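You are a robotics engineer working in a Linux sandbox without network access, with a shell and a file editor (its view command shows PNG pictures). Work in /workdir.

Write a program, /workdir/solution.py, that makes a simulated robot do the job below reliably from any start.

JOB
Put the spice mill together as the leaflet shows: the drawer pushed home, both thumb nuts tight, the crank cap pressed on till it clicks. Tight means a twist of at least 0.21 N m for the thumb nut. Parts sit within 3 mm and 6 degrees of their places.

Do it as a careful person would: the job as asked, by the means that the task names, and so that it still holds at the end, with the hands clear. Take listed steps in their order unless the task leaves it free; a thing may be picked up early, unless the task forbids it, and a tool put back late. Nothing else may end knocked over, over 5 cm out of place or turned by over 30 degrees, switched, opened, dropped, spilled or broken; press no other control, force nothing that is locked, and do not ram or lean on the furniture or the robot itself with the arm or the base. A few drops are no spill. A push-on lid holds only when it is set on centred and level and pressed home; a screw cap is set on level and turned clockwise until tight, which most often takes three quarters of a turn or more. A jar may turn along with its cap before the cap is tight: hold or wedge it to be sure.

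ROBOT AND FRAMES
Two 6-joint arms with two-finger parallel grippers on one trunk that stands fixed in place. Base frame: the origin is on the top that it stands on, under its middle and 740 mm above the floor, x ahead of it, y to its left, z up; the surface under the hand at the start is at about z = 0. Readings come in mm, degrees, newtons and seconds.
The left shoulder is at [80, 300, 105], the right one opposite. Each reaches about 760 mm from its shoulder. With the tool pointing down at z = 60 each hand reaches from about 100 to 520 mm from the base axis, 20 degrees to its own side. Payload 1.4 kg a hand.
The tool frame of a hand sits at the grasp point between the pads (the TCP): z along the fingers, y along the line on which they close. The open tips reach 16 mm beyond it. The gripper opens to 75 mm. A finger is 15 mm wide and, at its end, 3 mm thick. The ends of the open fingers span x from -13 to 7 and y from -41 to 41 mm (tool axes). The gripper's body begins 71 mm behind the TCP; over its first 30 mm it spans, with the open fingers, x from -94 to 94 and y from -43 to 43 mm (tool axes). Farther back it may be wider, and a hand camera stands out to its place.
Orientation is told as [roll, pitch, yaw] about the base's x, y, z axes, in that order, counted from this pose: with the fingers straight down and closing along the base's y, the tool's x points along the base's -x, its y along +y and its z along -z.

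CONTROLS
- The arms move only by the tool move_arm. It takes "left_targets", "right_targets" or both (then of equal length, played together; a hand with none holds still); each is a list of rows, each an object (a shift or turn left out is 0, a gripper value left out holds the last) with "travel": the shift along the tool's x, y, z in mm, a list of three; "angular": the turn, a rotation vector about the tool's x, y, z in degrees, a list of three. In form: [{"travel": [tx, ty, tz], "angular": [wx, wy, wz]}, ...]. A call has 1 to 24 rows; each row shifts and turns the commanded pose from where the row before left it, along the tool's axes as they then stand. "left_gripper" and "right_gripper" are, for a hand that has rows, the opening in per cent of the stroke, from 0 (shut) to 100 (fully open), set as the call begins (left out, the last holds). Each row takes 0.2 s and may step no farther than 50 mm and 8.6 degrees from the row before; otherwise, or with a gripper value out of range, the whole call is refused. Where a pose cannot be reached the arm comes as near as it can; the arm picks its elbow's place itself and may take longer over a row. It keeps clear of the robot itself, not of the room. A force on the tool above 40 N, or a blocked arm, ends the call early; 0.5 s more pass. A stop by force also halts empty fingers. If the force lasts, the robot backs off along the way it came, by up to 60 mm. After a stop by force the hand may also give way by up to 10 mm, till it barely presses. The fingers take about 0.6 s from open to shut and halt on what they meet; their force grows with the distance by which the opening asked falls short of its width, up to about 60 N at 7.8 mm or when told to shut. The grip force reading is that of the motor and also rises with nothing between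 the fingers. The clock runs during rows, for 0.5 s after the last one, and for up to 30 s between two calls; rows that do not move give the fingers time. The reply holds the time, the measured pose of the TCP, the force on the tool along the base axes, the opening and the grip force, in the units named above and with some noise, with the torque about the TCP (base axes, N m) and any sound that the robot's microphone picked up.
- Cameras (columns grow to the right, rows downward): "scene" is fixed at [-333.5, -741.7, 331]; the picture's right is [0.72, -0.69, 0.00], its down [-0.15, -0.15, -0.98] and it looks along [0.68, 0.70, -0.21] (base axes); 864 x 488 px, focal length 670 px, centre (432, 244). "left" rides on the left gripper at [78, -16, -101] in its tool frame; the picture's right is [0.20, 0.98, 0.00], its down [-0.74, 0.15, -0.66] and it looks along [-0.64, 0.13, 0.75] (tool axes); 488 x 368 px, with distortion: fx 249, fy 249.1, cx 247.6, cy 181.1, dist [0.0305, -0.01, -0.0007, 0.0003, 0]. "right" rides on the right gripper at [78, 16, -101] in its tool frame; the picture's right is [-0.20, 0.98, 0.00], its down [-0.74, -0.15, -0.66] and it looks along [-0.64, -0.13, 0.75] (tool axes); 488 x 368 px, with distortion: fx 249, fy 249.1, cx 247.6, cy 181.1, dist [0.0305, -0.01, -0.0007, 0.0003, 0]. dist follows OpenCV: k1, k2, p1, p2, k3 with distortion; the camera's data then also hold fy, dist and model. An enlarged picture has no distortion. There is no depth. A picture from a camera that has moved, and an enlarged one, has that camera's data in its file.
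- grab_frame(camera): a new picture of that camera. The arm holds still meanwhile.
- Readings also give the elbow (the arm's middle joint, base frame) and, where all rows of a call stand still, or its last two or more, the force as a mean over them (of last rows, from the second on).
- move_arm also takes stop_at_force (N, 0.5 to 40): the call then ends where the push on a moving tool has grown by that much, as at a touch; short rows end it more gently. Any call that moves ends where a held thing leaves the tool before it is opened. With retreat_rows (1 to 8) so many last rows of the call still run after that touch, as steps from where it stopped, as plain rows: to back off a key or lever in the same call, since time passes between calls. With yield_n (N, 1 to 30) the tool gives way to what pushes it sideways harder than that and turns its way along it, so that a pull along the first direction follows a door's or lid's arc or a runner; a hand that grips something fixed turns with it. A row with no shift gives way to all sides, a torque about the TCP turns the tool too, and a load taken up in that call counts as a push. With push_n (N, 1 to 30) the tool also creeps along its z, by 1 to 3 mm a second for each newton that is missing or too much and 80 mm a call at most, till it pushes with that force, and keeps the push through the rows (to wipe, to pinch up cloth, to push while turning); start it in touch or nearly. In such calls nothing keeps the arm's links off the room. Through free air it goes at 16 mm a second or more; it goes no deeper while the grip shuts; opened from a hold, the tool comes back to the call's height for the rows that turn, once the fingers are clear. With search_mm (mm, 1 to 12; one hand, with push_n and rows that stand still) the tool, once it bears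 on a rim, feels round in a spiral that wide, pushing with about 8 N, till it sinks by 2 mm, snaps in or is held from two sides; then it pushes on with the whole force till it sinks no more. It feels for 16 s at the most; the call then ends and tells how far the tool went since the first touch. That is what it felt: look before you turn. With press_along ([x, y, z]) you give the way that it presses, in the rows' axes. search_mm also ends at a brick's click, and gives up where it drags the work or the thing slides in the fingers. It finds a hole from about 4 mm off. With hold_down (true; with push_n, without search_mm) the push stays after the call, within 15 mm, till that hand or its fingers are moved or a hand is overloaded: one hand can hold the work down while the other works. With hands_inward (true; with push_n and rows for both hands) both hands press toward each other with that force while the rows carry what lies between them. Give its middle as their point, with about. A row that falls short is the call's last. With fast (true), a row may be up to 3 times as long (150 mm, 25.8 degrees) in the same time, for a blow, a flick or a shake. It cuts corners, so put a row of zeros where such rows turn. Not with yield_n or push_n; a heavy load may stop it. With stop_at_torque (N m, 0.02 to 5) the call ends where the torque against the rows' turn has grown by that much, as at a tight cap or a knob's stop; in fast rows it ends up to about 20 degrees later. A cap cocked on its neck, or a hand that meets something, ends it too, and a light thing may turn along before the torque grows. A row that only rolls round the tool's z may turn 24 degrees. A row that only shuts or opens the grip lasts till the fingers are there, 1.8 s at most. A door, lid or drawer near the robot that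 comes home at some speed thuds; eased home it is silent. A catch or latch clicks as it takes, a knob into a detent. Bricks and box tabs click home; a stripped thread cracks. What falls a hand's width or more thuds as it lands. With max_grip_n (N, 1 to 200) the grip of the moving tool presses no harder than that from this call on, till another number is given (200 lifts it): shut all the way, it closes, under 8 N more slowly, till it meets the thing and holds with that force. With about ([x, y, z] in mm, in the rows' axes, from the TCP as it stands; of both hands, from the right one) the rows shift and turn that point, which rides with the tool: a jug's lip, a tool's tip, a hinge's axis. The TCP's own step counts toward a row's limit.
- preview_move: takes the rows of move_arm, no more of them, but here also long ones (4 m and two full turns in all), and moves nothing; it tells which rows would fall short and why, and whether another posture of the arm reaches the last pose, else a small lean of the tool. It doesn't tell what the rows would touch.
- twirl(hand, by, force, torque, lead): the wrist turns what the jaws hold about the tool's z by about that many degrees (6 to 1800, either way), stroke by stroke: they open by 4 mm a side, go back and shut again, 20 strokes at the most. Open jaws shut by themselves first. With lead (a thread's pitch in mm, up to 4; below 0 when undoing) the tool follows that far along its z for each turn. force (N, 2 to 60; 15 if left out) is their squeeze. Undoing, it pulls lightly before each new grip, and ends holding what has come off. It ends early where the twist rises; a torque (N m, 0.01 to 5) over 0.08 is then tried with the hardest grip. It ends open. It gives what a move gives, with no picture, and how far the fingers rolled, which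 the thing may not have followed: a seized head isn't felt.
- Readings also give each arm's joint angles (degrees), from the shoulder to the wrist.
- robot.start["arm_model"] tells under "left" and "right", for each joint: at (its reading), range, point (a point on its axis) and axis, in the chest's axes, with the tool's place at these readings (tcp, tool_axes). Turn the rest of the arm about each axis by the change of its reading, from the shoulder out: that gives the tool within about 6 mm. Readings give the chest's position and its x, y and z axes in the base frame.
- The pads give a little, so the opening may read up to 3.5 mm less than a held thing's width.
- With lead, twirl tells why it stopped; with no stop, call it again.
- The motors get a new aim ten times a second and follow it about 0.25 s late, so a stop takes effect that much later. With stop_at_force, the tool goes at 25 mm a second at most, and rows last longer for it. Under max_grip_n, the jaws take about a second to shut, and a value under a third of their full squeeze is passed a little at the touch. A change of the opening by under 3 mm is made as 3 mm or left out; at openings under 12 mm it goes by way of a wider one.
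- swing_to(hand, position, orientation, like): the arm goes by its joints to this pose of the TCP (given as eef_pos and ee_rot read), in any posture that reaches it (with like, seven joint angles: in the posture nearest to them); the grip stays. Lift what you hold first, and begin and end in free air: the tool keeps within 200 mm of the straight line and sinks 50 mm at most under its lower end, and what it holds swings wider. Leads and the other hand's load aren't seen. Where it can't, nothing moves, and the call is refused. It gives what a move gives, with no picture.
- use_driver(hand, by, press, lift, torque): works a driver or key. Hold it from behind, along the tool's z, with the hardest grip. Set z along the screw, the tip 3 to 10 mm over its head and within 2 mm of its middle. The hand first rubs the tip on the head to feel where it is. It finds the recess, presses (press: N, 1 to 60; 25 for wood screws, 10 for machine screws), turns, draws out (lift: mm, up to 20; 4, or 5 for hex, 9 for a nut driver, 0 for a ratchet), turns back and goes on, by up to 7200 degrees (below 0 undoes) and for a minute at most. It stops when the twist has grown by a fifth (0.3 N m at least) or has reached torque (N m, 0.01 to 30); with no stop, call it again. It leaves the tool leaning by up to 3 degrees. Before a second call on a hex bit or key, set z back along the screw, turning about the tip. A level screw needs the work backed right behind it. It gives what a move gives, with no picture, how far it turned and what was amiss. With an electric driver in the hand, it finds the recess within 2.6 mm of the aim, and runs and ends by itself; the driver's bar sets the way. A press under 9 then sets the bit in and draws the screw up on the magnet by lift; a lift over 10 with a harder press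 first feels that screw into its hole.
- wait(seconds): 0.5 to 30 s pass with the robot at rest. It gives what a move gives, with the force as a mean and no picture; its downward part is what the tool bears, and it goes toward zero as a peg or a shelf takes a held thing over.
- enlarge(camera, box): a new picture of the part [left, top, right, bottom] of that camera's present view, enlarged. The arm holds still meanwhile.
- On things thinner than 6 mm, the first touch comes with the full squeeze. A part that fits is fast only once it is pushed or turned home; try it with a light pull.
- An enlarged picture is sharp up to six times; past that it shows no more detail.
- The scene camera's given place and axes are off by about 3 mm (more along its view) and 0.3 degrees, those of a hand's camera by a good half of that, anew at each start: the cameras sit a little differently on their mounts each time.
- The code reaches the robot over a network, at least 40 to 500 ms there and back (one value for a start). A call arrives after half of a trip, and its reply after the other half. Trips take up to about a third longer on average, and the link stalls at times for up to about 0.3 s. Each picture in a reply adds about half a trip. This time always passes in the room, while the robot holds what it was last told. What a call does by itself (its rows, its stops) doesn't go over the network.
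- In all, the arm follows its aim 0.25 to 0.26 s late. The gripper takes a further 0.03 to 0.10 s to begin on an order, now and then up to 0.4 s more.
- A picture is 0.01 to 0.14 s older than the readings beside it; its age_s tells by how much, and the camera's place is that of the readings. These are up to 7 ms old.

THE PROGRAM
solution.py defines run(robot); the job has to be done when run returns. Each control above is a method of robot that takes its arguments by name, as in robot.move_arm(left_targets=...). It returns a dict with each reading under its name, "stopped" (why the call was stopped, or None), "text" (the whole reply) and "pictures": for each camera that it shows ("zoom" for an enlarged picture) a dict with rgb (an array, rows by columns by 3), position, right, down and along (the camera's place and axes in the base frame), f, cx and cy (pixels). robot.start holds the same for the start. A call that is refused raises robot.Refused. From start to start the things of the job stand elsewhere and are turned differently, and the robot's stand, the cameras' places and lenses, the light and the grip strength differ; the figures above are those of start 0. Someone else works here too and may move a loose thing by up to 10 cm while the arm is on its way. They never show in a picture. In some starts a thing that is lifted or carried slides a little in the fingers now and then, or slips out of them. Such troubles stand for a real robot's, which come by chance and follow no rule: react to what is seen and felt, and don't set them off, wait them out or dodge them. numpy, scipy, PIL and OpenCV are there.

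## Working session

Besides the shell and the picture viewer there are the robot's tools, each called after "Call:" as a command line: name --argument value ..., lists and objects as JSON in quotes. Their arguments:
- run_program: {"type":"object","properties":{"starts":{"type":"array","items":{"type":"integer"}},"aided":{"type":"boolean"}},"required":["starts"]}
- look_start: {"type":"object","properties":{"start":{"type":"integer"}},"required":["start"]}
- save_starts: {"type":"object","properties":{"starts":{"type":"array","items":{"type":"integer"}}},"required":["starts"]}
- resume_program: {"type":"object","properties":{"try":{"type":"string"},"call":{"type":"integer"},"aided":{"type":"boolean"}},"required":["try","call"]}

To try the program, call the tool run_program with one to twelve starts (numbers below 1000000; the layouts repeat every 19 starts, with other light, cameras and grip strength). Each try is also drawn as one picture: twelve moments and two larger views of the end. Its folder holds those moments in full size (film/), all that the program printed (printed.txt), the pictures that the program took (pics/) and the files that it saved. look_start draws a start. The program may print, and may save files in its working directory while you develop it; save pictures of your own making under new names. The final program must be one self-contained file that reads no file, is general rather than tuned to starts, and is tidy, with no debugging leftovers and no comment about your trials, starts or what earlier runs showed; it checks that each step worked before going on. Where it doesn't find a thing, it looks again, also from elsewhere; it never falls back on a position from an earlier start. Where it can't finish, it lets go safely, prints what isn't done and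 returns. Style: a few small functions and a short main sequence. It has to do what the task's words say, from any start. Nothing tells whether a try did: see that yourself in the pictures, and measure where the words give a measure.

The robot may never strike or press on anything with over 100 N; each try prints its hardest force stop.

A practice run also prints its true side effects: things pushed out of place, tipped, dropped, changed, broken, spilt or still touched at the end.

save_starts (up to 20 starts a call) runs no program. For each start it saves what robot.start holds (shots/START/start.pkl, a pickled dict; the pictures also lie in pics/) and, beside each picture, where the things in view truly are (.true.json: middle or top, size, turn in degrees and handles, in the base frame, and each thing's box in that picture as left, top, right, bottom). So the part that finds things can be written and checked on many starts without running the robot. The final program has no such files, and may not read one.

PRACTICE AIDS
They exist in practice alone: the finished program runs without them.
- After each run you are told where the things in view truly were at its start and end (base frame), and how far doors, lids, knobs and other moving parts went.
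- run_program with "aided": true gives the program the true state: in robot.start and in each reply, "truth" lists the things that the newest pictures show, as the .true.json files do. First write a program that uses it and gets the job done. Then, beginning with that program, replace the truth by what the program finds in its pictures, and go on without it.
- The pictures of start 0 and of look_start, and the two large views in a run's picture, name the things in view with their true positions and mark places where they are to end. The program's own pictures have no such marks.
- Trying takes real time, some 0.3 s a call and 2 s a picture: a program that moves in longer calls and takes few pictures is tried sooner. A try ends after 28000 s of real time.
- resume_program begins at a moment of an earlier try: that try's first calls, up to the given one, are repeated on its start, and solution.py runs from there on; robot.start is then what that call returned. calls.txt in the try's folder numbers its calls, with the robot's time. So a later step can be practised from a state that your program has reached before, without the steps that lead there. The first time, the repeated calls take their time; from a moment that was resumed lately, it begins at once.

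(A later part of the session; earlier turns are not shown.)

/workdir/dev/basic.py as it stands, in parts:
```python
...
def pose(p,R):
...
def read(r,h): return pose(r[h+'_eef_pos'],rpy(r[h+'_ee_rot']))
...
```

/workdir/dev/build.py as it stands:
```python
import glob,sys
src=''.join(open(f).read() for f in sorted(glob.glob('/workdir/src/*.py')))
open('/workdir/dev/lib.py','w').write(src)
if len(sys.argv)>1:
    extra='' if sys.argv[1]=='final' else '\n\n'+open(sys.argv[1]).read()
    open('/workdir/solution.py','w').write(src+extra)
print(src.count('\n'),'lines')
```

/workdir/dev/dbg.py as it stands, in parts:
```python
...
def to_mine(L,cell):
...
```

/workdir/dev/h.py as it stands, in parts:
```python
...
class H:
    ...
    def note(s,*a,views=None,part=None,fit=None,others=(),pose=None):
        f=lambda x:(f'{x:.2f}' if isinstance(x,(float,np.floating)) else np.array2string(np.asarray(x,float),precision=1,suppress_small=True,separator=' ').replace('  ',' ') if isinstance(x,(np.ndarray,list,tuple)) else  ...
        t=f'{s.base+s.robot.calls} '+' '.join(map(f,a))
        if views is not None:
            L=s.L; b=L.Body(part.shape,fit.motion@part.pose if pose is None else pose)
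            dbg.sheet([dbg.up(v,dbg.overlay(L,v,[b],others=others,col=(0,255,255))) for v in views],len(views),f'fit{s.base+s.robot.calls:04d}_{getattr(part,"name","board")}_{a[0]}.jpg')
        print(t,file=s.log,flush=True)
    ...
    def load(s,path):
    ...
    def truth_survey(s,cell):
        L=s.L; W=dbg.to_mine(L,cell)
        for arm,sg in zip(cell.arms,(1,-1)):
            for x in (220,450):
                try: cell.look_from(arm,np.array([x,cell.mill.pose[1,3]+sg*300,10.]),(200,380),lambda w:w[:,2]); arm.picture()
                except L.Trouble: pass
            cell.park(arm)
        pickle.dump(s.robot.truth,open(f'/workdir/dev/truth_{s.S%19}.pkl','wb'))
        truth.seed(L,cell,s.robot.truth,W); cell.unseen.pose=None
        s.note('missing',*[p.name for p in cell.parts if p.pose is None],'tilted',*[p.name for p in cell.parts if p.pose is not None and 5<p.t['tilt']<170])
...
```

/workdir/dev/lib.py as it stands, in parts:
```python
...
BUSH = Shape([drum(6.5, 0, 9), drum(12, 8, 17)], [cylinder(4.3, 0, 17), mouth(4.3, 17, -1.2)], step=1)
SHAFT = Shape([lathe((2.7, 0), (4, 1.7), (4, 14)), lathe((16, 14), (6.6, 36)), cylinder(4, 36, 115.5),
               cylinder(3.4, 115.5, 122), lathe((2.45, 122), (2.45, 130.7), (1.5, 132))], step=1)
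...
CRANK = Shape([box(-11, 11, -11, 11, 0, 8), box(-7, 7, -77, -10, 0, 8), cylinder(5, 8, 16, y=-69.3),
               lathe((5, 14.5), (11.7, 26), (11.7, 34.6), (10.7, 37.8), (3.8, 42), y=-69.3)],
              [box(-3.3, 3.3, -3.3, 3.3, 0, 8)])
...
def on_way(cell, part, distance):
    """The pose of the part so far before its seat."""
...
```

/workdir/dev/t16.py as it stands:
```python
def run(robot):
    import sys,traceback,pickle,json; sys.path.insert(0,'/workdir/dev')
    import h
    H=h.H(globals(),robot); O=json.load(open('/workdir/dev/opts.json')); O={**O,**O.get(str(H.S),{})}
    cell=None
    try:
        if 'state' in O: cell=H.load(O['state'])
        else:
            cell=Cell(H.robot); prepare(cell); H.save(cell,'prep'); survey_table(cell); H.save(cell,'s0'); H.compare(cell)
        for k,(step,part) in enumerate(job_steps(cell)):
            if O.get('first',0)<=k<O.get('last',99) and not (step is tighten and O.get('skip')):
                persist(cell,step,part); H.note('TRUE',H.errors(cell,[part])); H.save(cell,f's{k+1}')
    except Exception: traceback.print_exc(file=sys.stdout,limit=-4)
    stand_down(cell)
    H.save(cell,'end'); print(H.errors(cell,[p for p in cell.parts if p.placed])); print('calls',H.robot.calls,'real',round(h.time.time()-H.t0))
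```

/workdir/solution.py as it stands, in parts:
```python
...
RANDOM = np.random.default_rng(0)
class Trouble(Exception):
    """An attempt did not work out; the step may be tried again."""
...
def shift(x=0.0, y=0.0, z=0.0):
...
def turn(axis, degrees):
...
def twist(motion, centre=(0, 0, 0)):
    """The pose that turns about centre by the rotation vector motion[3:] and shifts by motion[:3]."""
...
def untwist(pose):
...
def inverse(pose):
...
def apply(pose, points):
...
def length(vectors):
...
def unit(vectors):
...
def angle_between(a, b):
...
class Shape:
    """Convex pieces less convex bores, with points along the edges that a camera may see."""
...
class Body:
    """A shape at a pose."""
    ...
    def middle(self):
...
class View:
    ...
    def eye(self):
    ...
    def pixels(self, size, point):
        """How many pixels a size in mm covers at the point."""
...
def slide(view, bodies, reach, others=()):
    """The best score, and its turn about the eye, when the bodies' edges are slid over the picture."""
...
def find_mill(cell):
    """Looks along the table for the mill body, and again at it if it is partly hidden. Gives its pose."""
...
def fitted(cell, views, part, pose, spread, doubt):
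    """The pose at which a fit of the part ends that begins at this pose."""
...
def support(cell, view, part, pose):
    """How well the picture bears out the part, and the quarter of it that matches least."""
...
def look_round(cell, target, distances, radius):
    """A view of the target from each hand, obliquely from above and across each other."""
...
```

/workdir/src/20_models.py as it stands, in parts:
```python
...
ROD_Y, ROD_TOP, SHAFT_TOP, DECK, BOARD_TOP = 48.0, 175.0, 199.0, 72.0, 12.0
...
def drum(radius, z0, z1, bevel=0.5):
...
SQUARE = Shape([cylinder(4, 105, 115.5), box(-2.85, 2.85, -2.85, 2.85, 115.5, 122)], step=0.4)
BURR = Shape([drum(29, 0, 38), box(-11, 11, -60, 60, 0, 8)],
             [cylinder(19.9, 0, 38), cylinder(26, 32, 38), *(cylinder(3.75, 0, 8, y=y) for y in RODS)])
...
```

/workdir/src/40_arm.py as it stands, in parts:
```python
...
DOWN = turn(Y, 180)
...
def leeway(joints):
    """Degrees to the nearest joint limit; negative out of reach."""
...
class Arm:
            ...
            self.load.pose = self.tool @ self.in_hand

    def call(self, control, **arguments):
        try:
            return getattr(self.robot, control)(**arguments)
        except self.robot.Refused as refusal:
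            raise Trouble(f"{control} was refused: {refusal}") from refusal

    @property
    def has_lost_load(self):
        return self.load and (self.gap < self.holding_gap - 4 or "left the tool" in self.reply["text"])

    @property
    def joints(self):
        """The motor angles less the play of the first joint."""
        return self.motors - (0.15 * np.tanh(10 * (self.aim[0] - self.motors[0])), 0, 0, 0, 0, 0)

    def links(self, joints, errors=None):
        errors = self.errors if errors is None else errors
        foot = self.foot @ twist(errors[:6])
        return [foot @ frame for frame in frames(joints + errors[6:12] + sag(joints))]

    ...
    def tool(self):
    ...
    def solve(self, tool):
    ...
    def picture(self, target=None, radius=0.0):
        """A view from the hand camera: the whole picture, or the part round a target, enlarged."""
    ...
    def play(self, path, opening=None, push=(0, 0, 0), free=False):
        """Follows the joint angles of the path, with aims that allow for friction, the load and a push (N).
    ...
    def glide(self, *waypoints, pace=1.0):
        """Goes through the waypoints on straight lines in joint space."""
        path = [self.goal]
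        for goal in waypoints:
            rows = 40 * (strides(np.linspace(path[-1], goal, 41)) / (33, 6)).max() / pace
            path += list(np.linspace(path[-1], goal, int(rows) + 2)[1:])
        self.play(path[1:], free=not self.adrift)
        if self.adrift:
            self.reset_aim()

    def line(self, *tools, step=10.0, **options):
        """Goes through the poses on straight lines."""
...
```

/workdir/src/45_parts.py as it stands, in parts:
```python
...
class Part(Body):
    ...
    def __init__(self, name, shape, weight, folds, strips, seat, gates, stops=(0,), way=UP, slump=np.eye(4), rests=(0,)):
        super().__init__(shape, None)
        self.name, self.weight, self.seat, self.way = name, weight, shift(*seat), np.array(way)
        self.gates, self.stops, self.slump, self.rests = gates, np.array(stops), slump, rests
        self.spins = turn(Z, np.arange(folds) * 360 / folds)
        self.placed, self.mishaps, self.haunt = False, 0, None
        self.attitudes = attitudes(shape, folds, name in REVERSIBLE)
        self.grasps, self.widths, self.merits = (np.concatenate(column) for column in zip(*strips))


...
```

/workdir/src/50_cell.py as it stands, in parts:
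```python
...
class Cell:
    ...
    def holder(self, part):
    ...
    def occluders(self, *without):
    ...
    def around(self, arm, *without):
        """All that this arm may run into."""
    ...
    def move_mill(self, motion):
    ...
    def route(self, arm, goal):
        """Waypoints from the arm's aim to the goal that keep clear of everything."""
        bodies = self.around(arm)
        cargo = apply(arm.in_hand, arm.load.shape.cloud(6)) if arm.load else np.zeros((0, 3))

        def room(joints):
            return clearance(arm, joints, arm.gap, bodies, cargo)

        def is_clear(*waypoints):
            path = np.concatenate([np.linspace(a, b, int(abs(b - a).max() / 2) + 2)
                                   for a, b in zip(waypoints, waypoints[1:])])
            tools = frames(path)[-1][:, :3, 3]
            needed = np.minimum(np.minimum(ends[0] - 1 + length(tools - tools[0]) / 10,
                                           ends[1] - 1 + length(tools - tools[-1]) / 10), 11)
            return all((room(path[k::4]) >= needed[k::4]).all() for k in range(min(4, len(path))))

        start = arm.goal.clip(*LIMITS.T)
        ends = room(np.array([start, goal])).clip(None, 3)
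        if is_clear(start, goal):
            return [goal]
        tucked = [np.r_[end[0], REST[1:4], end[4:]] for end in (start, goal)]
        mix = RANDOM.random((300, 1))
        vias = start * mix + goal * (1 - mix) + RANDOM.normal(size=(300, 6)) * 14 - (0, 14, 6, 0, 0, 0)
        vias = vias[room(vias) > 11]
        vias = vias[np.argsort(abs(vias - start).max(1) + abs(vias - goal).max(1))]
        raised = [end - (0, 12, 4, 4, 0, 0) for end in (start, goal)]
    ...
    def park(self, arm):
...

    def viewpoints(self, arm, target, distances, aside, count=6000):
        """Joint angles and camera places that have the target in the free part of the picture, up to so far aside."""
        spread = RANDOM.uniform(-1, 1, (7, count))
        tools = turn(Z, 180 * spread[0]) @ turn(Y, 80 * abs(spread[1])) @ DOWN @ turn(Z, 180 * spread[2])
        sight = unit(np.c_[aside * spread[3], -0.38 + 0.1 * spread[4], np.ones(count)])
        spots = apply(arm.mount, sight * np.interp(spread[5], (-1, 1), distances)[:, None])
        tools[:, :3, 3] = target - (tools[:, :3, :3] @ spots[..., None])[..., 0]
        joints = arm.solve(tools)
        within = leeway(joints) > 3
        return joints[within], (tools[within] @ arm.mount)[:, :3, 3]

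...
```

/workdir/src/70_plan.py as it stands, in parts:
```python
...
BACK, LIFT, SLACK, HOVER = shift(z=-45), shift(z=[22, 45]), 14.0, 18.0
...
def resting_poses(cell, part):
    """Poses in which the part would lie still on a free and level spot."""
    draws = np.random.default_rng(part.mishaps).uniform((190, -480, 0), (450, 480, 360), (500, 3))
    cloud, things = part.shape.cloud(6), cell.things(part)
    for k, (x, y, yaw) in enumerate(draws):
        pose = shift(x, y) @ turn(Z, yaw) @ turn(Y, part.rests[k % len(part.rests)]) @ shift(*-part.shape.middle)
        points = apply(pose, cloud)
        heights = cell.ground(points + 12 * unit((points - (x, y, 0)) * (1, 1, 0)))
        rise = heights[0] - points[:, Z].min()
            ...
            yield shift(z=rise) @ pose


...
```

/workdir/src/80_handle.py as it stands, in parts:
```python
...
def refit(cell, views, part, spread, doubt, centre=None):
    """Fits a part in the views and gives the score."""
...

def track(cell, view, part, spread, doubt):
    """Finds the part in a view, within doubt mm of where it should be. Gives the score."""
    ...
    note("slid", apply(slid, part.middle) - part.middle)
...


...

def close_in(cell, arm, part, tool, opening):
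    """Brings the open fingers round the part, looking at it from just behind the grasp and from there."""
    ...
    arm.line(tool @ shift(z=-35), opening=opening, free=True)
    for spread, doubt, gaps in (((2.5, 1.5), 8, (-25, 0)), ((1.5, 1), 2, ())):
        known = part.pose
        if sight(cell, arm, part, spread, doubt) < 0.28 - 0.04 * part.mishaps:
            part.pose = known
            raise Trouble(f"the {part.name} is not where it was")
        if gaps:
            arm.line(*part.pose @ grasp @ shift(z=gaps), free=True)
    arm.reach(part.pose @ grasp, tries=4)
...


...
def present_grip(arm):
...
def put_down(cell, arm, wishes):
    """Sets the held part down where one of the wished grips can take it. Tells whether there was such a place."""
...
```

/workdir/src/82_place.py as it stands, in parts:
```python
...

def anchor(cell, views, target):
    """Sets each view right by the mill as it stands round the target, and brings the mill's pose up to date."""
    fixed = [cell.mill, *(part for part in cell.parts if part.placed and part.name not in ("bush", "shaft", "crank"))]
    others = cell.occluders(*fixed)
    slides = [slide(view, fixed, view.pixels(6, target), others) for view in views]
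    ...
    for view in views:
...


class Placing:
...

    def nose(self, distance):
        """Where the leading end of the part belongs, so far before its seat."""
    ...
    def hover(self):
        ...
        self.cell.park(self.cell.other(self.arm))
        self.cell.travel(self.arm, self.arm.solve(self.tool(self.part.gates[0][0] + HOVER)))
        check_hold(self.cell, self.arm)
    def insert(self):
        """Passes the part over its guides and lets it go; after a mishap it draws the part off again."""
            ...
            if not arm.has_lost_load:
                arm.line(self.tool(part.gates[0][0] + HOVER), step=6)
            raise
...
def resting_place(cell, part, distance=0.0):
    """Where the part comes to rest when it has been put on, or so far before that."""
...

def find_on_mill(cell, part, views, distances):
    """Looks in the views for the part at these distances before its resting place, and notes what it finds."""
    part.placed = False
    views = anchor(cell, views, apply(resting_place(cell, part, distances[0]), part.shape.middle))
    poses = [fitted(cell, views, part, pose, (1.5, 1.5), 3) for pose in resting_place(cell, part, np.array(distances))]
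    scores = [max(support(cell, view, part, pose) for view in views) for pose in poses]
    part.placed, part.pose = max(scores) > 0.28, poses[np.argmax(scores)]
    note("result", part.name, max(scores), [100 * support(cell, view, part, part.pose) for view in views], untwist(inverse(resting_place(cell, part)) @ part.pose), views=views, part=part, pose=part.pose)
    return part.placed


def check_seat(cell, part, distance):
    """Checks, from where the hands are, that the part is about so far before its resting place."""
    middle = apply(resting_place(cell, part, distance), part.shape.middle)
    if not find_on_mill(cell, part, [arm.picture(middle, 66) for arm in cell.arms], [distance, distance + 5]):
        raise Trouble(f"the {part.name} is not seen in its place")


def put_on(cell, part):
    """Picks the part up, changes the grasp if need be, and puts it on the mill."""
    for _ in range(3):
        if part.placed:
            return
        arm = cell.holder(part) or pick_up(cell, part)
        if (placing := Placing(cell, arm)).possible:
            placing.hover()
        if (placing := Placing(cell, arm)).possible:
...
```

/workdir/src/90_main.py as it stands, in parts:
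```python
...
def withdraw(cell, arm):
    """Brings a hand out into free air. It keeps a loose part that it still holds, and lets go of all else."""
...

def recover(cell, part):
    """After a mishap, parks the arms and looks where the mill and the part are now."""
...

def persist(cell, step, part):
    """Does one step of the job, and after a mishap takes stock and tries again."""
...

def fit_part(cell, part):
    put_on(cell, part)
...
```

View /tmp/a.png

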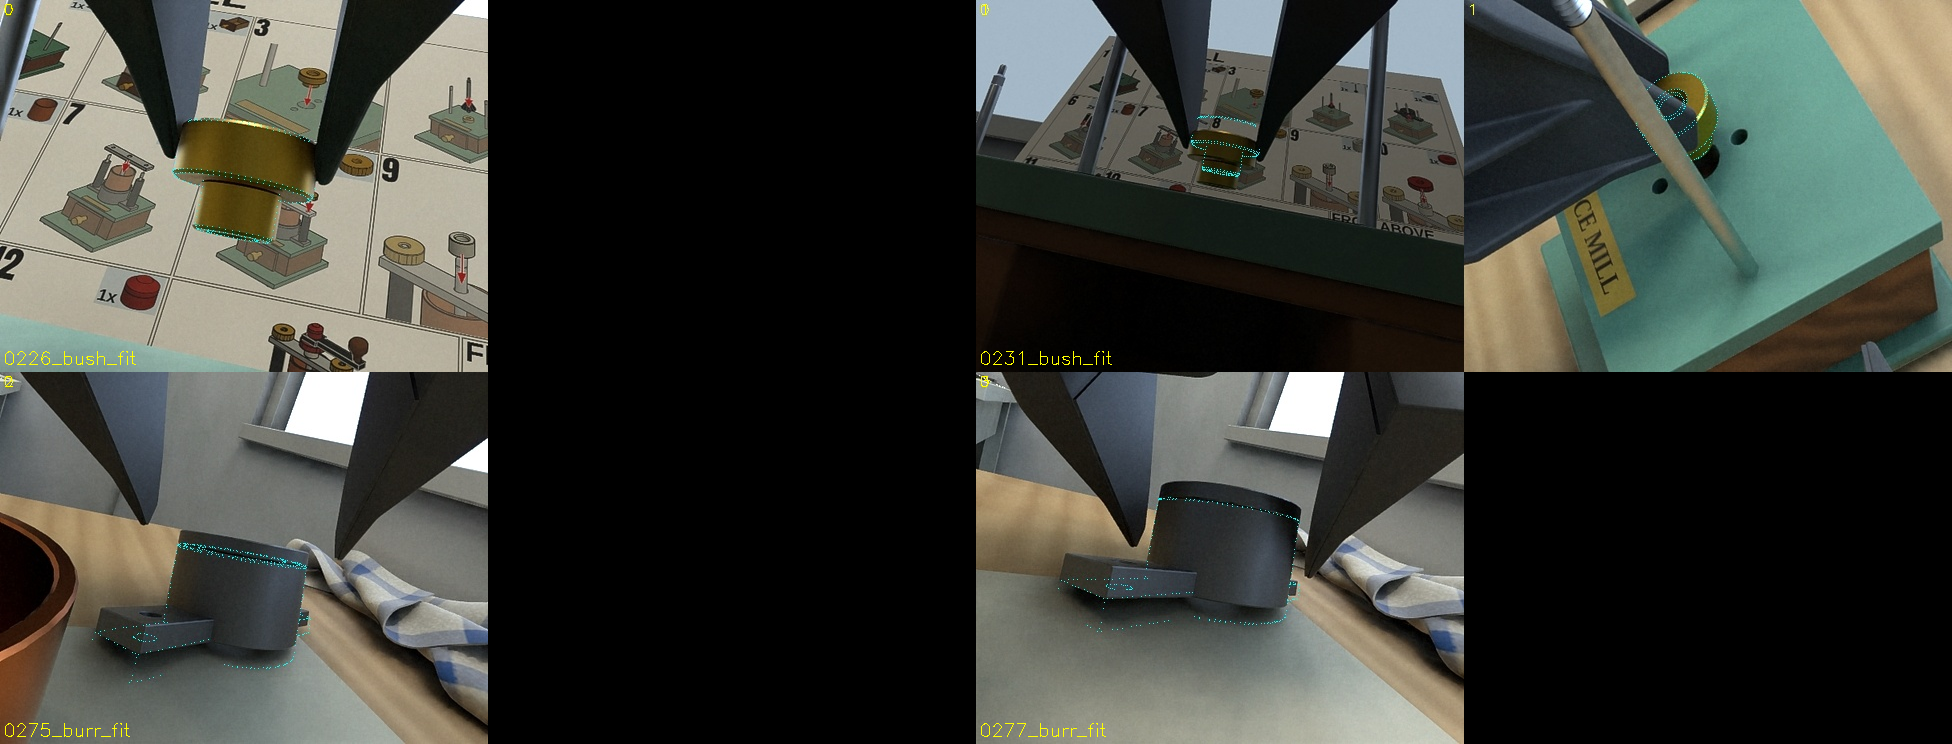

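```bash
cd /workdir; cat > dev/ed.py <<'E'
def sub(f,a,b,n=1):
    f='/workdir/src/'+f if '/' not in f else f
    s=open(f).read(); assert s.count(a)>=1,(f,a); assert n!=1 or s.count(a)==1,(f,a,s.count(a)); open(f,'w').write(s.replace(a,b))
def between(f,a,b,new):
    "replaces from a up to (not including) b; b=None: to the end"
    f='/workdir/src/'+f if '/' not in f else f
    s=open(f).read(); assert s.count(a)==1,(f,a,s.count(a)); i=s.index(a); j=len(s) if b is None else s.index(b,i+1); open(f,'w').write(s[:i]+new+s[j:])
E
python3 - <<'E'
import sys; sys.path.insert(0,'/workdir/dev')
from ed import *
sub('20_models.py','BURR = Shape([drum(29, 0, 38), box','BURR = Shape([drum(29, 0, 32), drum(29, 32, 38), box')
sub('45_parts.py','''        self.placed, self.mishaps, self.haunt = False, 0, None
''','''        self.mark = shape.middle + 45 * self.way * (1, 1, 0)  # a point that stays in view when it is on
        self.placed, self.mishaps, self.haunt = False, 0, None
''')
sub('40_arm.py','''        self.play(path[1:], free=not self.adrift)
''','''        self.play(path[1:], free=not self.adrift)
        if abs(self.goal - self.joints).max() > 3.5 and not self.adrift:
            self.play(path[::-1])
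            raise Trouble(f"the {self.name} arm has met something on its way")
''')
between('50_cell.py','            needed = np.minimum(np.minimum(ends[0]','            return all(','''            needed = (ends[:, None] - 1 + length(tools - tools[[0, -1], None]) / 7).min(0).clip(None, 11)
''')
sub('50_cell.py','ends = room(np.array([start, goal])).clip(None, 3)','ends = room(np.array([start, goal])).clip(None, 5)')
between('50_cell.py','    def viewpoints(','        bodies = self.around(arm)\n        for batch','''    def viewpoints(self, arm, target, distances, count=16000):
        """Joint angles and camera places that have the target in the free part of the picture, and their faults.

        It counts as a fault if the target lies far aside in the picture or is farther off than the distances.
        """
        spread = RANDOM.uniform(-1, 1, (7, count))
        tools = turn(Z, 180 * spread[0]) @ turn(Y, 80 * abs(spread[1])) @ DOWN @ turn(Z, 180 * spread[2])
        sight = unit(np.c_[0.6 * spread[3] * abs(spread[3]), -0.38 + 0.1 * spread[4], np.ones(count)])
        spots = apply(arm.mount, sight * np.interp(spread[5], (-1, 0.5, 1), (*distances, 1.5 * distances[1]))[:, None])
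        tools[:, :3, 3] = target - (tools[:, :3, :3] @ spots[..., None])[..., 0]
        joints, faults = arm.solve(tools), 2 * (abs(sight[:, X]) - 0.2).clip(0) + 2 * (spread[5] - 0.5).clip(0)
        within = leeway(joints) > 3
        return joints[within], (tools[within] @ arm.mount)[:, :3, 3], faults[within]

    def look_from(self, arm, target, distances, merit, spare=10.0, keep_off=(), subject=None):
        """Takes the arm to the clear viewpoint that has the most merit(directions to the eye)."""
        joints, eyes, faults = self.viewpoints(arm, target, distances)
        order = np.argsort(abs(joints - arm.goal).max(1) / 250 + faults - merit(unit(eyes - target)))
''')
sub('70_plan.py','''    draws = np.random.default_rng(part.mishaps).uniform((190, -480, 0), (450, 480, 360), (500, 3))
''','''    low, high = np.add.outer((-390, 390), cell.mill.pose[Y, 3])
    draws = np.random.default_rng(part.mishaps).uniform((190, low, 0), (450, high, 360), (400, 3))
''')
between('80_handle.py','def track(','def close_in(','''def sight(cell, arm, part, spread, tries):
    """Takes a picture of the part and fits it there. Gives the score.

    Each try is a motion of the part and how far from there it is sought; later ones count only if clearly better.
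    """
    view, known, fits = arm.picture(part.middle, 0.5 * part.shape.size + tries[0][1] + 7), part.pose, []
    for motion, doubt in tries:
        part.pose = motion @ known
        slid = slide(view, [part], view.pixels(doubt, part.middle), cell.occluders(part))[1]
        note("slid", apply(slid, part.middle) - part.middle)
        part.pose = shift(*apply(slid, part.middle) - part.middle) @ part.pose
        fits.append((refit(cell, [view], part, spread, 1.5) - 0.08 * bool(fits), part.pose))
        if fits[-1][0] > 0.45:
            break
    score, part.pose = max(fits, key=lambda fit: fit[0])
    return score


def check_hold(cell, arm):
    """Measures how the part lies in the hand, also if it has slid between the pads. Tells whether it is seen."""
    part, held, pads = arm.load, arm.load.pose, apply(arm.tool, (0, 0, 8))
    swings = [(twist((0, 0, 0, *pitch * arm.tool[:3, Y]), pads), 10) for pitch in (0, -12, 12, -24, 24, -36, 36)]
    seen = sight(cell, arm, part, (1.5, 3), [(np.eye(4), 4), *swings]) > 0.3
    part.pose = part.pose if seen else held
    arm.in_hand = inverse(arm.tool) @ part.pose
    return seen


''')
between('80_handle.py','    for spread, doubt, gaps in','        if gaps:','''    for spread, doubt, gaps in (((2.5, 1.5), 8, (-25, 0)), ((1.5, 1), 2, ())):
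        known = part.pose
        leans = [(twist((0, 0, 0, *lean, 0), part.middle), 8) for lean in ((4, 0), (0, 4), (-4, 0), (0, -4))]
        if sight(cell, arm, part, spread, [(np.eye(4), doubt), *leans]) < (0.21 if part.mishaps > 1 else 0.28):
            part.pose = known
            raise Trouble(f"the {part.name} is not where it was")
''')
sub('82_place.py','''        anchor(cell, views, target)
        refit(cell, views, part, (2, 2), 4)
''','''        in_view = inverse(views[0].pose) @ part.pose
        part.pose = anchor(cell, views, target)[0].pose @ in_view
        if refit(cell, views, part, (2, 2), 4) < 0.2:
            raise Trouble(f"the {part.name} is not seen in the hand")
''')
sub('82_place.py','''    def nose(self, distance):''','''    @property
    def outset(self):
        """The tool's pose where the approach begins; for a level approach it is raised."""
        return shift(z=20 - 20 * self.part.way[Z]) @ self.tool(self.part.gates[0][0] + HOVER)

    def nose(self, distance):''')
sub('82_place.py','self.arm.solve(self.tool(self.part.gates[0][0] + HOVER))','self.arm.solve(self.outset)')
sub('82_place.py','arm.line(self.tool(part.gates[0][0] + HOVER), step=6)','arm.line(self.tool(part.gates[0][0] + 6), self.outset, step=6)')
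between('82_place.py','def find_on_mill','def put_on','''def find_on_mill(cell, part, views, distances):
    """Seeks the part in the views at these distances before its resting place. Tells whether it is there."""
    part.placed, others = False, cell.occluders(part)

    def likeness(pose):
        return sum(slide(view, [Body(part.shape, pose)], view.pixels(1, pose[:3, 3]), others)[0] for view in views)

    def backing(pose):
        return np.mean([score for view in views if (score := support(cell, view, part, pose))] or 0)

    poses = sorted(resting_place(cell, part, distances), key=likeness)[-3:]
    part.pose = max((fitted(cell, views, part, pose, (1.5, 1.5), 2) for pose in poses), key=backing)
    part.placed = backing(part.pose) > 0.35
    note("result", part.name, [100 * support(cell, view, part, part.pose) for view in views], untwist(inverse(resting_place(cell, part)) @ part.pose), views=views, part=part, pose=part.pose)
    return part.placed


def check_seat(cell, part, distance):
    """Checks, from where the hands are, that the part is about so far before its resting place."""
    part.placed, target = False, apply(resting_place(cell, part, distance), part.mark)
    views = anchor(cell, [arm.picture(target, 66) for arm in cell.arms], target)
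    if not find_on_mill(cell, part, views, np.arange(max(distance - 9, -part.stops[0]), distance + 9, 1.5)):
        raise Trouble(f"the {part.name} is not seen in its place")


''')
between('90_main.py','def recover','def persist','''def review_mill(cell, target, radius):
    """Views of a target, given in the mill's frame, from both hands. A mill that has moved is found again."""
    with suppress(Trouble):
        point = apply(cell.mill.pose, target)
        return anchor(cell, look_round(cell, point, (200, 280), radius), point)
    cell.move_mill(find_mill(cell) @ inverse(cell.mill.pose))
    point = apply(cell.mill.pose, target)
    return anchor(cell, look_round(cell, point, (200, 280), radius), point)


def recover(cell, part):
    """After a mishap, frees the hands and looks where the mill and the part are now."""
    part.mishaps += 1
    if part.pose is not None:
        part.haunt = np.r_[part.middle[:2], BOARD_TOP]
    for arm in cell.arms:
        withdraw(cell, arm)
    for arm in sorted(cell.arms, key=lambda arm: bool(arm.load)):
        cell.park(arm)
    if length(part.haunt - cell.mill.pose[:3, 3]) < 180:
        farthest = part.gates[0][0]
        views = review_mill(cell, apply(part.seat, part.mark + part.way * farthest / 3), 75 + farthest / 2)
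        if not cell.holder(part) and find_on_mill(cell, part, views, np.arange(-part.stops[0], farthest, 2)):
            return
    if (arm := cell.holder(part)) and not check_hold(cell, arm) and put_down(cell, arm, [present_grip(arm)]):
        part.haunt = np.r_[part.middle[:2], BOARD_TOP]
    if not cell.holder(part):
        part.pose = None


''')
sub('90_main.py','''def fit_part(cell, part):''','''def fit_part(cell, part):''')
sub('/workdir/dev/h.py',"        if views is not None:\n","        if a[0] in('fit','result') and getattr(s,'cell',None): t+=' T '+s.off(part,fit.motion@part.pose if pose is None else pose)\n        if views is not None:\n")
open('/workdir/dev/h.py','a').write('''    def off(s,p,pose):
        L=s.L; ts=[t for t in s.robot.truth if truth.NAMES.get(t['name'])==p.name]
        if not ts: return ''
        m=L.apply(L.inverse(dbg.to_mine(L,s.cell))@pose,p.shape.middle); t=min(ts,key=lambda t:L.length(m-t['centre']))
        return f"{np.round(m-t['centre']).astype(int)} {L.angle_between(pose[:3,2],L.UP):.0f}/{t['tilt']}"
''')
sub('/workdir/dev/t16.py',"        for k,(step","        H.cell=cell\n        for k,(step")
E
python3 dev/build.py dev/t16.py; grep -n "track(\|sight(" solution.py; tail -3 runs/047_start4/calls.txt; grep saved runs/047_start*/notes.txt
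```

```text
1938 lines
1425:def sight(cell, arm, part, spread, tries):
1447:    seen = sight(cell, arm, part, (1.5, 3), [(np.eye(4), 4), *swings]) > 0.3
1463:        if sight(cell, arm, part, spread, [(np.eye(4), doubt), *leans]) < (0.21 if part.mishaps > 1 else 0.28):
171 426.4 s move_arm
172 426.5 s grab_frame
173 432.8 s move_arm
runs/047_start4/notes.txt:45 == saved prep cpu 8 real 72 clock 54.60
runs/047_start4/notes.txt:104 == saved s0 cpu 114 real 290 clock 164.70
runs/047_start4/notes.txt:173 == saved end cpu 142 real 438 clock 432.80
runs/047_start8/notes.txt:49 == saved prep cpu 8 real 86 clock 76.20
runs/047_start8/notes.txt:106 == saved s0 cpu 112 real 304 clock 209.20
runs/047_start8/notes.txt:191 == saved s1 cpu 203 real 615 clock 575.20
runs/047_start8/notes.txt:240 == saved s2 cpu 224 real 720 clock 688.90
runs/047_start8/notes.txt:270 == saved s3 cpu 243 real 796 clock 747.00
runs/047_start8/notes.txt:391 == saved end cpu 356 real 1129 clock 1097.50
```

```bash
cd /workdir; python3 - <<'E'
import sys; sys.path.insert(0,'/workdir/dev')
from ed import *
between('82_place.py','def find_on_mill','def put_on','''def find_on_mill(cell, part, views, distances):
    """Seeks the part in the views at these distances before its resting place. Tells whether it is there."""
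    def likeness(pose):
        return sum(slide(view, [Body(part.shape, pose)], view.pixels(1, pose[:3, 3]), cell.occluders(part))[0] for view in views)

    def backing(pose):
        return np.mean([score for view in views if (score := support(cell, view, part, pose))] or 0)

    poses = sorted(resting_place(cell, part, distances), key=likeness)[-3:]
    pose = max((fitted(cell, views, part, pose, (1.5, 1.5), 2) for pose in poses), key=backing)
    note("result", part.name, [100 * support(cell, view, part, pose) for view in views], untwist(inverse(resting_place(cell, part)) @ pose), views=views, part=part, pose=pose)
    if backing(pose) > 0.35:
        part.pose, part.placed = pose, True
    return part.pose is pose


def check_seat(cell, part, distance):
    """Checks, from where the hands are, that the part is about so far before its resting place."""
    target = apply(resting_place(cell, part, distance), part.mark)
    views = anchor(cell, [arm.picture(target, 66) for arm in cell.arms], target, part)
    if not find_on_mill(cell, part, views, np.arange(max(distance - 9, -part.stops[0]), distance + 9, 1.5)):
        raise Trouble(f"the {part.name} is not seen in its place")


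''')
sub('82_place.py','''def anchor(cell, views, target):
    """Sets each view right by the mill as it stands round the target, and brings the mill's pose up to date."""
    fixed = [cell.mill, *(part for part in cell.parts if part.placed and part.name not in ("bush", "shaft", "crank"))]
''','''def anchor(cell, views, target, in_doubt=None):
    """Sets each view right by the mill as it stands round the target, and brings the mill's pose up to date."""
    fixed = [body for body in cell.built if body is not in_doubt and body.shape not in (BUSH, SHAFT, CRANK)]
''')
between('90_main.py','def review_mill','def fit_part','''def review_mill(cell, part):
    """Views from both hands of the way to the part's seat. A mill that has been moved is found again."""
    def views():
        farthest = part.gates[0][0]
        target = apply(on_way(cell, part, farthest / 3), part.mark)
        return anchor(cell, look_round(cell, target, (200, 280), 75 + farthest / 2), target, part)

    with suppress(Trouble):
        return views()
    cell.move_mill(find_mill(cell) @ inverse(cell.mill.pose))
    return views()


def recover(cell, part, may_be_lost):
    """After a mishap, frees the hands and looks where the mill and the part are now."""
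    part.mishaps += 1
    if part.pose is not None:
        part.haunt = np.r_[part.middle[:2], BOARD_TOP]
    for arm in cell.arms:
        withdraw(cell, arm)
    for arm in sorted(cell.arms, key=lambda arm: bool(arm.load)):
        cell.park(arm)
    if length(part.haunt - cell.mill.pose[:3, 3]) < 180:
        views = review_mill(cell, part)
        if not cell.holder(part) and find_on_mill(cell, part, views, np.arange(-part.stops[0], part.gates[0][0], 2)):
            return
    if (arm := cell.holder(part)) and not check_hold(cell, arm) and put_down(cell, arm, [present_grip(arm)]):
        part.haunt = np.r_[part.middle[:2], BOARD_TOP]
    if may_be_lost and not cell.holder(part):
        part.pose, part.placed = None, False


def persist(cell, step, part):
    """Does one step of the job, and after a mishap takes stock and tries again."""
    for attempt in range(7):
        try:
            if attempt:
                recover(cell, part, step is fit_part)
            return step(cell, part)
        except Trouble as trouble:
            print(f"{part.name}: {trouble}")
            note("TROUBLE", part.name, str(trouble))
    raise Trouble(f"{step.__name__} failed for the {part.name}")


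''')
E
python3 dev/build.py dev/t16.py; echo '{"skip":1}' > dev/opts.json
```

```text
1939 lines
```

Call:
run_program --starts '[4,8]' --aided true

```text
start 4: the program ran to its end; ended at 821 s after 380 calls; force stops 0; side effects: none; picture: runs/048_start4/film.png
truly, at the start (base frame, mm): spice drawer middle [243.0, 359.0, 35.0], turned -159.0 degrees; brass bush middle [209.0, 224.0, 9.0], turned -64.0 degrees; burr shaft middle [499.0, 265.0, 78.0], turned -157.0 degrees; ring burr middle [480.0, 366.0, 31.0], turned -146.0 degrees; copper hopper middle [493.0, 197.0, 36.0], turned 156.0 degrees; black pillar middle [473.0, -310.0, 48.0], turned -90.0 degrees; black pillar middle [473.0, -370.0, 48.0], turned -90.0 degrees; bridge bar middle [273.0, -260.0, 24.0], turned -90.0 degrees; white spacer middle [326.0, -274.0, 19.0], turned 159.0 degrees; red grind ring middle [196.0, -417.0, 5.0], turned -156.0 degrees; mill crank middle [408.0, -250.0, 41.0], turned -90.0 degrees; thumb nut middle [495.0, -419.0, 13.0], turned -170.0 degrees; thumb nut middle [427.0, -325.0, 19.0], turned -168.0 degrees; red crank cap middle [341.0, -172.0, 21.0], turned -168.0 degrees; cream burr board middle [372.0, 311.0, 14.0], turned -92.0 degrees; cream parts board middle [373.0, -290.0, 13.0], turned -90.0 degrees
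truly, at the end (base frame, mm): burr shaft middle [388.0, 10.0, 133.0], turned -172.0 degrees; ring burr middle [386.0, 11.0, 91.0], turned 90.0 degrees; copper hopper middle [386.0, 12.0, 128.0], turned 88.0 degrees; black pillar middle [473.0, -310.0, 48.0], turned -90.0 degrees; black pillar middle [375.0, 174.0, 8.0], turned 99.0 degrees; bridge bar middle [273.0, -260.0, 24.0], turned -90.0 degrees; white spacer middle [326.0, -274.0, 19.0], turned 158.0 degrees; red grind ring middle [196.0, -417.0, 5.0], turned -156.0 degrees; mill crank middle [408.0, -250.0, 41.0], turned -90.0 degrees; thumb nut middle [495.0, -419.0, 13.0], turned -170.0 degrees; thumb nut middle [427.0, -325.0, 19.0], turned -168.0 degrees; red crank cap middle [341.0, -172.0, 21.0], turned -168.0 degrees; cream burr board middle [372.0, 311.0, 14.0], turned -92.0 degrees; cream parts board middle [373.0, -290.0, 13.0], turned -90.0 degrees
calls 99 cpu 90 real 229 board [4 0] | board [1 0] | drawer [ 1 -1  0] | bush [ 0 -1  0] | shaft [0 0 0] | burr [ 0 -1  0] | hopper [1 0 0] | pillar [0 0 0] | pillar [1 0 0] | bridge [0 0 0] | nut [0 0 0] | nut [ 1  0 -1] | spacer [0 0 0] | ring [ 1 -1  0] | crank [0 0 0] | cap [0 0 0]
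pillar: the right arm stopped: stopped in row 9 (right hand): the held thing left the tool; the commanded pose is now the measured one
pillar: the pillar is not seen in its place
pillar: there is no way to get the pillar into a grasp that puts it on
pillar: there is no way to get the pillar into a grasp that puts it on
pillar: there is no way to get the pillar into a grasp that puts it on
pillar: there is no way to get the pillar into a grasp that puts it on
pillar: there is no way to get the pillar into a grasp that puts it on
Traceback (most recent call last):
  File "solution.py", line 1954, in run
    persist(cell,step,part); H.note('TRUE',H.errors(cell,[part])); H.save(cell,f's{k+1}')
    ~~~~~~~^^^^^^^^^^^^^^^^
  File "solution.py", line 1892, in persist
    raise Trouble(f"{step.__name__} failed for the {part.name}")
<run_path>.Trouble: fit_part failed for the pillar
drawer [-1 -1 -1] t0 y0 | bush [0 0 0] t0 | shaft [0 0 0] t0 | burr [-2  1  0] t0 y180 | hopper [-2  2  0] t0 mill [371.0, 10.0] -90.0
calls 380 real 807

start 8: the program ran to its end; ended at 2118 s after 895 calls; force stops 0; side effects: none; picture: runs/048_start8/film.png
truly, at the start (base frame, mm): spice drawer middle [257.0, 170.0, 35.0], turned -79.0 degrees; brass bush middle [210.0, -37.0, 9.0], turned 72.0 degrees; burr shaft middle [507.0, 0.0, 78.0], turned -19.0 degrees; ring burr middle [483.0, 241.0, 28.0], turned -158.0 degrees; copper hopper middle [377.0, 167.0, 36.0], turned 94.0 degrees; black pillar middle [473.0, -510.0, 48.0], turned -90.0 degrees; black pillar middle [473.0, -570.0, 48.0], turned -90.0 degrees; bridge bar middle [273.0, -460.0, 24.0], turned -90.0 degrees; white spacer middle [420.0, -580.0, 19.0], turned 27.0 degrees; red grind ring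 middle [166.0, -594.0, 5.0], turned -82.0 degrees; mill crank middle [408.0, -450.0, 41.0], turned -90.0 degrees; thumb nut middle [350.0, -409.0, 19.0], turned 67.0 degrees; thumb nut middle [339.0, -501.0, 19.0], turned 138.0 degrees; red crank cap middle [508.0, -562.0, 21.0], turned -64.0 degrees; cream burr board middle [373.0, 110.0, 14.0], turned -90.0 degrees; cream parts board middle [373.0, -490.0, 13.0], turned -90.0 degrees
truly, at the end (base frame, mm): spice drawer middle [360.0, -190.0, 35.0], turned -90.0 degrees; ring burr middle [386.0, -190.0, 91.0], turned 90.0 degrees; copper hopper middle [385.0, -189.0, 128.0], turned 64.0 degrees; black pillar middle [387.0, -142.0, 116.0], turned -39.0 degrees; black pillar middle [387.0, -239.0, 116.0], turned -6.0 degrees; bridge bar middle [387.0, -190.0, 157.0], turned 90.0 degrees; white spacer middle [388.0, -191.0, 168.0], turned 97.0 degrees; red grind ring middle [388.0, -192.0, 180.0], turned -8.0 degrees; mill crank middle [416.0, -218.0, 199.0], turned -45.0 degrees; thumb nut middle [387.0, -142.0, 173.0], turned 108.0 degrees; thumb nut middle [387.0, -238.0, 173.0], turned -176.0 degrees; red crank cap middle [508.0, -562.0, 21.0], turned -64.0 degrees; cream parts board middle [373.0, -490.0, 13.0], turned -90.0 degrees; mill body middle [370.0, -190.0, 87.0], turned -90.0 degrees; cream burr board middle [373.0, 110.0, 14.0], turned -90.0 degrees
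truly, parts that move: brown carton back bottom flap turns from 90 (shut) to 0 (open) degrees: 0 at the start, 0 to 0 on the way, 0 at the end
calls 112 cpu 96 real 268 board [ 0 -2] | board [ 0 -2] | drawer [0 0 0] | bush [1 0 0] | shaft [ 1 -2  0] | burr [ 1 -3  0] | hopper [ 1 -1  0] | pillar [0 0 0] | pillar [ 0 -1  0] | bridge [ 0 -1  0] | nut [ 0 -2  0] | nut [ 0 -1  0] | spacer [ 0 -1  0] | ring [1 0 0] | crank [-1 -1  0] | cap [-1 -1  0]
burr: the burr does not go on
bridge: the right arm stopped: stopped in row 7 (right hand): the held thing left the tool; the commanded pose is now the measured one
crank: the crank is not seen in its place
crank: not to be found: crank
crank: not to be found: crank
crank: not to be found: crank
crank: not to be found: crank
crank: not to be found: crank
crank: not to be found: crank
Traceback (most recent call last):
  File "solution.py", line 1954, in run
    persist(cell,step,part); H.note('TRUE',H.errors(cell,[part])); H.save(cell,f's{k+1}')
    ~~~~~~~^^^^^^^^^^^^^^^^
  File "solution.py", line 1892, in persist
    raise Trouble(f"{step.__name__} failed for the {part.name}")
<run_path>.Trouble: fit_part failed for the crank
drawer [ 0  0 -1] t0 y0 | bush [0 0 0] t0 | shaft [ 0 -1  1] t2 | burr [0 0 0] t0 y180 | hopper [-2  1  0] t0 | pillar [  0 -97   0] t0 | pillar [ 0 -1  0] t0 | bridge [0 0 1] t0 y180 | nut [  0 -96   6] t0 | nut [0 0 6] t0 | spacer [ 2 -1  1] t1 | ring [ 2 -2  1] t11 mill [370.0, -190.0] -90.0
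calls 895 real 2544
```

```bash
cd /workdir/runs; cat > /tmp/n.sh <<'E'
#!/bin/bash
# n.sh run from-pattern
sed -n "/${2:-saved s0}/,/${3:-saved end}/p" /workdir/runs/$1/notes.txt | grep -v -E '^[0-9]+ (slides|anchor|slid|mill|at grasp|look|match) ' | sed -E 's/ \[-?[0-9. -]+\] T / T /' | cut -c1-130
E
chmod +x /tmp/n.sh; /tmp/n.sh 048_start4
```

```text
99 == saved s0 cpu 90 real 229 clock 169.70
99 pick drawer left 21.17 [ 0.1 -0.2 -1. ] -0.21
104 fit drawer 0.56 [58.1] T [ 1 -3  0] 0/0
106 fit drawer 0.55 [54.4] T [ 1 -2  0] 0/0
108 gripped 16.60 17.40 47.10 [-1.1 -0.6 0.6 0.3 0.  0.1]
110 fit drawer 0.68 [70.2] T [ 0 -2  1] 1/0
110 place 4.61 24
113 fit drawer 0.67 [68.1] T [2 1 0] 0/0
113 place 4.61 24
121 fit drawer 0.53 [60.7 64.2 51. ] T [1 0 1] 1/1
121 miss [-2.7 -1.2 0.8] [0. 0.] [-0.7 -0.5 -0.6]
123 lined [-1.1 -0.3 0.5]
124 hop 0 87 [6.8 0.1 0.4] [-2.1 0.8 0.1]
125 seated [-17.6 -0.9  1.9] [-2.1 1.8 -1.5]
129 result drawer [59.1 59.9] T [1 0 1] 0/0
129 pick drawer left 14.43 [ 0.8 -0.3 -0.5] -0.70
133 fit drawer 0.71 [71.2] T [-2  2  1] 0/0
135 fit drawer 0.70 [67.4] T [-2  2  1] 0/0
139 gripped 16.60 17.40 52.60 [ 0.7 0.2 -0.4 0.  0.2 0.1]
144 result drawer [71. 0.] T [-1  0  1] 0/0
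144 TRUE drawer [-1 -1 -1] t0 y0 mill [371.0, 10.0] -90.0
144 == saved s1 cpu 100 real 303 clock 322.30
144 pick bush left 20.07 [ 0.6 0.2 -0.7] -0.67
147 fit bush 0.61 [64.] T [1 1 0] 0/0
149 fit bush 0.63 [66.2] T [ 0  0 -1] 0/0
152 gripped 22.40 24.00 48.20 [ 0.4 0.1 0.1 -0. -0.  0.3]
154 fit bush 0.61 [66.1] T [1 0 0] 1/1
154 place 4.76 0
156 fit bush 0.64 [68.9] T [-1 -1  1] 1/1
156 place 4.74 0
161 fit bush 0.57 [72. 29.2] T [1 0 0] 1/0
161 miss [ 1.6 -0.3 8.1] [0. 0.] [-0.7 -0.2 0.1]
165 lined [-0.9 -0.9 0.7]
166 hop 0 8 [ 0.7 0.3 -3.8] [-0.9 0.2 0.9]
167 seated [-0.9 -1.1 0. ] [0.9 0.2 2.2]
171 result bush [68.4 66.6] T [1 0 0] 0/0
171 TRUE bush [0 0 0] t0 mill [371.0, 10.0] -90.0
171 == saved s2 cpu 104 real 338 clock 358.30
171 pick shaft left 24.61 [ 0.8 -0. -0.6] -0.81
176 fit shaft 0.54 [60.5] T [ 0 -2  0] 1/0
178 fit shaft 0.50 [44.8] T [ 0 -2  1] 1/0
180 gripped 7.00 8.00 55.40 [-0.1 -0.4 0.3 -0.4 -0.1 0.2]
182 fit shaft 0.51 [56.1] T [ 0 -1  0] 1/1
182 place 7.07 0
185 fit shaft 0.54 [57.5] T [-1  0  0] 1/1
185 place 7.07 0
189 fit shaft 0.45 [50.1 50. ] T [-1 -1  0] 2/0
189 fit bush 0.62 [68.2 60.5] T [1 0 0] 0/0
189 miss [ 1.3 -0.5 6.5] [0.2 0.4] [ 1.4 -1.1 -0. ]
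190 lined [-0.1 0.3 2.3]
191 hop 0 14 [ 2.2 0.9 -3. ] [-2.  0.4 1.4]
192 seated [ 0.8 -0.8 0.5] [-0.4 -0.4 1.6]
196 result shaft [61.6 53.9] T [0 0 0] 0/0
196 TRUE shaft [0 0 0] t0 mill [371.0, 10.0] -90.0
196 == saved s3 cpu 115 real 385 clock 408.60
196 pick burr left 17.12 [ 0.2 0.5 -0.9] -0.50
200 fit burr 0.53 [56.3] T [ 0 -1  0] 0/0
202 fit burr 0.57 [62.3] T [ 0 -1  0] 1/0
207 gripped 57.50 58.00 51.50 [ 1.  0.8 0.3 -0.2 0.2 -0. ]
209 fit burr 0.55 [60.3] T [1 0 2] 1/0
209 place -0.40 24
212 fit burr 0.61 [64.1] T [ 1 -1  1] 1/1
212 place -0.08 24
214 hop 0 127 [ 2.5 1.4 -8.2] [ 2. -2. -1.1]
219 fit burr 0.49 [58.7 34.9 47. ] T [1 0 1] 1/1
219 miss [0.5 0.5 0.9] [0. 0.] [-0.9 -0.7 -0.1]
221 lined [ 0.5 -0.6 1.5]
222 hop 0 103 [ 1.9 0.7 -6.9] [ 2. -1.4 -1.6]
223 seated [-0.5 -0.2 17.5] [ 3.5 -2.2 -1.2]
227 result burr [54.6 56.8] T [1 0 0] 1/0
227 TRUE burr [-2  1  0] t0 y180 mill [371.0, 10.0] -90.0
227 == saved s4 cpu 120 real 435 clock 463.10
227 pick hopper left 24.57 [ 0.7 -0.1 -0.7] -0.74
231 fit hopper 0.65 [68.4] T [ 2  0 -1] 1/0
233 fit hopper 0.66 [70.4] T [1 0 0] 1/0
238 gripped 49.70 50.60 51.30 [ 1.2 1.  0.6 -0.2 0.2 0. ]
240 fit hopper 0.69 [70.7] T [1 1 1] 1/0
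240 place 7.02 0
242 fit hopper 0.66 [70.4] T [2 0 0] 1/2
242 place 7.01 0
244 hop 0 95 [ 1.1 1.1 -3.7] [ 2.4 -1.7 1.4]
249 fit hopper 0.44 [62.6 28.4 29.9] T [1 0 1] 1/1
249 fit burr 0.53 [50.5 58.8 62.6] T [ 1 -1  0] 0/0
249 miss [ 1.2 -3.1 7.1] [-0.1 0.2] [ 0.3 -1.3 -0.9]
251 lined [ 0.5 -0.6 2.3]
252 hop 0 6 [ 1.3 0.7 -3.7] [ 1.2 -0.2 0.4]
253 seated [-0.6 0.6 0.1] [-0.6 0.9 1.6]
257 result hopper [67.1 57.6] T [ 2 -1  0] 1/0
257 TRUE hopper [-2  2  0] t0 mill [371.0, 10.0] -90.0
257 == saved s5 cpu 127 real 482 clock 513.60
257 pick pillar right 23.47 [ 0.7 0.7 -0.3] -0.95
262 fit pillar 0.64 [69.9] T [2 0 0] 0/0
264 fit pillar 0.56 [58.1] T [3 0 0] 0/0
269 gripped 14.80 16.00 48.50 [-0.1 0.1 -0.1 0. -0.2 0.1]
271 fit pillar 0.63 [67.7] T [2 0 0] 1/1
271 place 5.67 0
272 TROUBLE pillar the right arm stopped: stopped in row 9 (right hand): the held thing left the tool; the commanded pose is now t
281 confirm pillar 6 0.37 [43.3 36.8] 0.35 0.95 34.93 [ 541.1 -388.  34.5] 26.85
281 pick pillar right 16.81 [ 0.5 -0. -0.8] -0.55
284 fit pillar 0.55 [57.3] T [4 1 1] 27/35
286 fit pillar 0.46 [43.6] T [1 1 1] 27/40
289 gripped 14.60 16.00 53.90 [-3.2 -0.3 -1.2 0.4 -0.4 -0.1]
291 fit pillar 0.46 [36.] T [ 0  1 -1] 27/41
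291 place 5.39 0
294 fit pillar 0.47 [49.] T [-1  1 -3] 3/14
294 place 3.86 0
299 fit pillar 0.44 [58.6 22. ] T [ 1  0 -1] 1/14
299 miss [ 0.2 -0.8 3.5] [0. 0.] [-0.8 0.4 -0.5]
303 lined [-0.9 -0.6 3.1]
304 hop 0 95 [-1.3 1.5 -1.1] [0.9 3.1 2.7]
305 hop 1 95 [-1. -0.7 -1.4] [0.9 1.5 3. ]
306 hop 2 95 [-0.6 -1.6 -2.2] [0.1 1.7 2.6]
307 hop 3 95 [ 0.9 1.2 -1.1] [-0.4 2.  2.5]
308 hop 4 95 [-2.1 -1.5 -4.3] [1.3 3.2 2.3]
309 seated [-7.4 16.1 5.4] [-0.6 2.2 2.6]
313 result pillar [15.8 9. ] T [  12 -118  117] 1/90
313 TROUBLE pillar the pillar is not seen in its place
322 result pillar [14.2 17.6] T [  12 -116  150] 1/90
330 confirm pillar 6 0.55 [61.6 54.8] 0.27 0.05 46.86 [369.7 172.4  8.3] 90.62
330 TROUBLE pillar there is no way to get the pillar into a grasp that puts it on
336 result pillar [21.2 13.5] T [  13 -115  167] 0/90
342 confirm pillar 5 0.63 [68.2 62.9] 0.32 -1.12 47.52 [368.5 172.3  9.6] 89.15
342 TROUBLE pillar there is no way to get the pillar into a grasp that puts it on
348 result pillar [22.9 18.2] T [  12 -117  160] 0/90
355 confirm pillar 4 0.60 [62.5 59.7] 0.38 -2.21 42.42 [369.3 172.6 10.6] 89.40
355 TROUBLE pillar there is no way to get the pillar into a grasp that puts it on
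361 result pillar [20. 8.] T [  12 -118  118] 1/90
368 confirm pillar 6 0.60 [62.3 59.8] 0.36 -1.35 44.60 [369.2 172.3  9.5] 90.29
368 TROUBLE pillar there is no way to get the pillar into a grasp that puts it on
373 result pillar [32.2 17.1] T [  13 -116  162] 1/90
379 confirm pillar 4 0.57 [57. 59.6] 0.63 -0.65 42.41 [369.6 172.2  9.1] 89.32
379 TROUBLE pillar there is no way to get the pillar into a grasp that puts it on
380 == saved end cpu 203 real 807 clock 821.40
```

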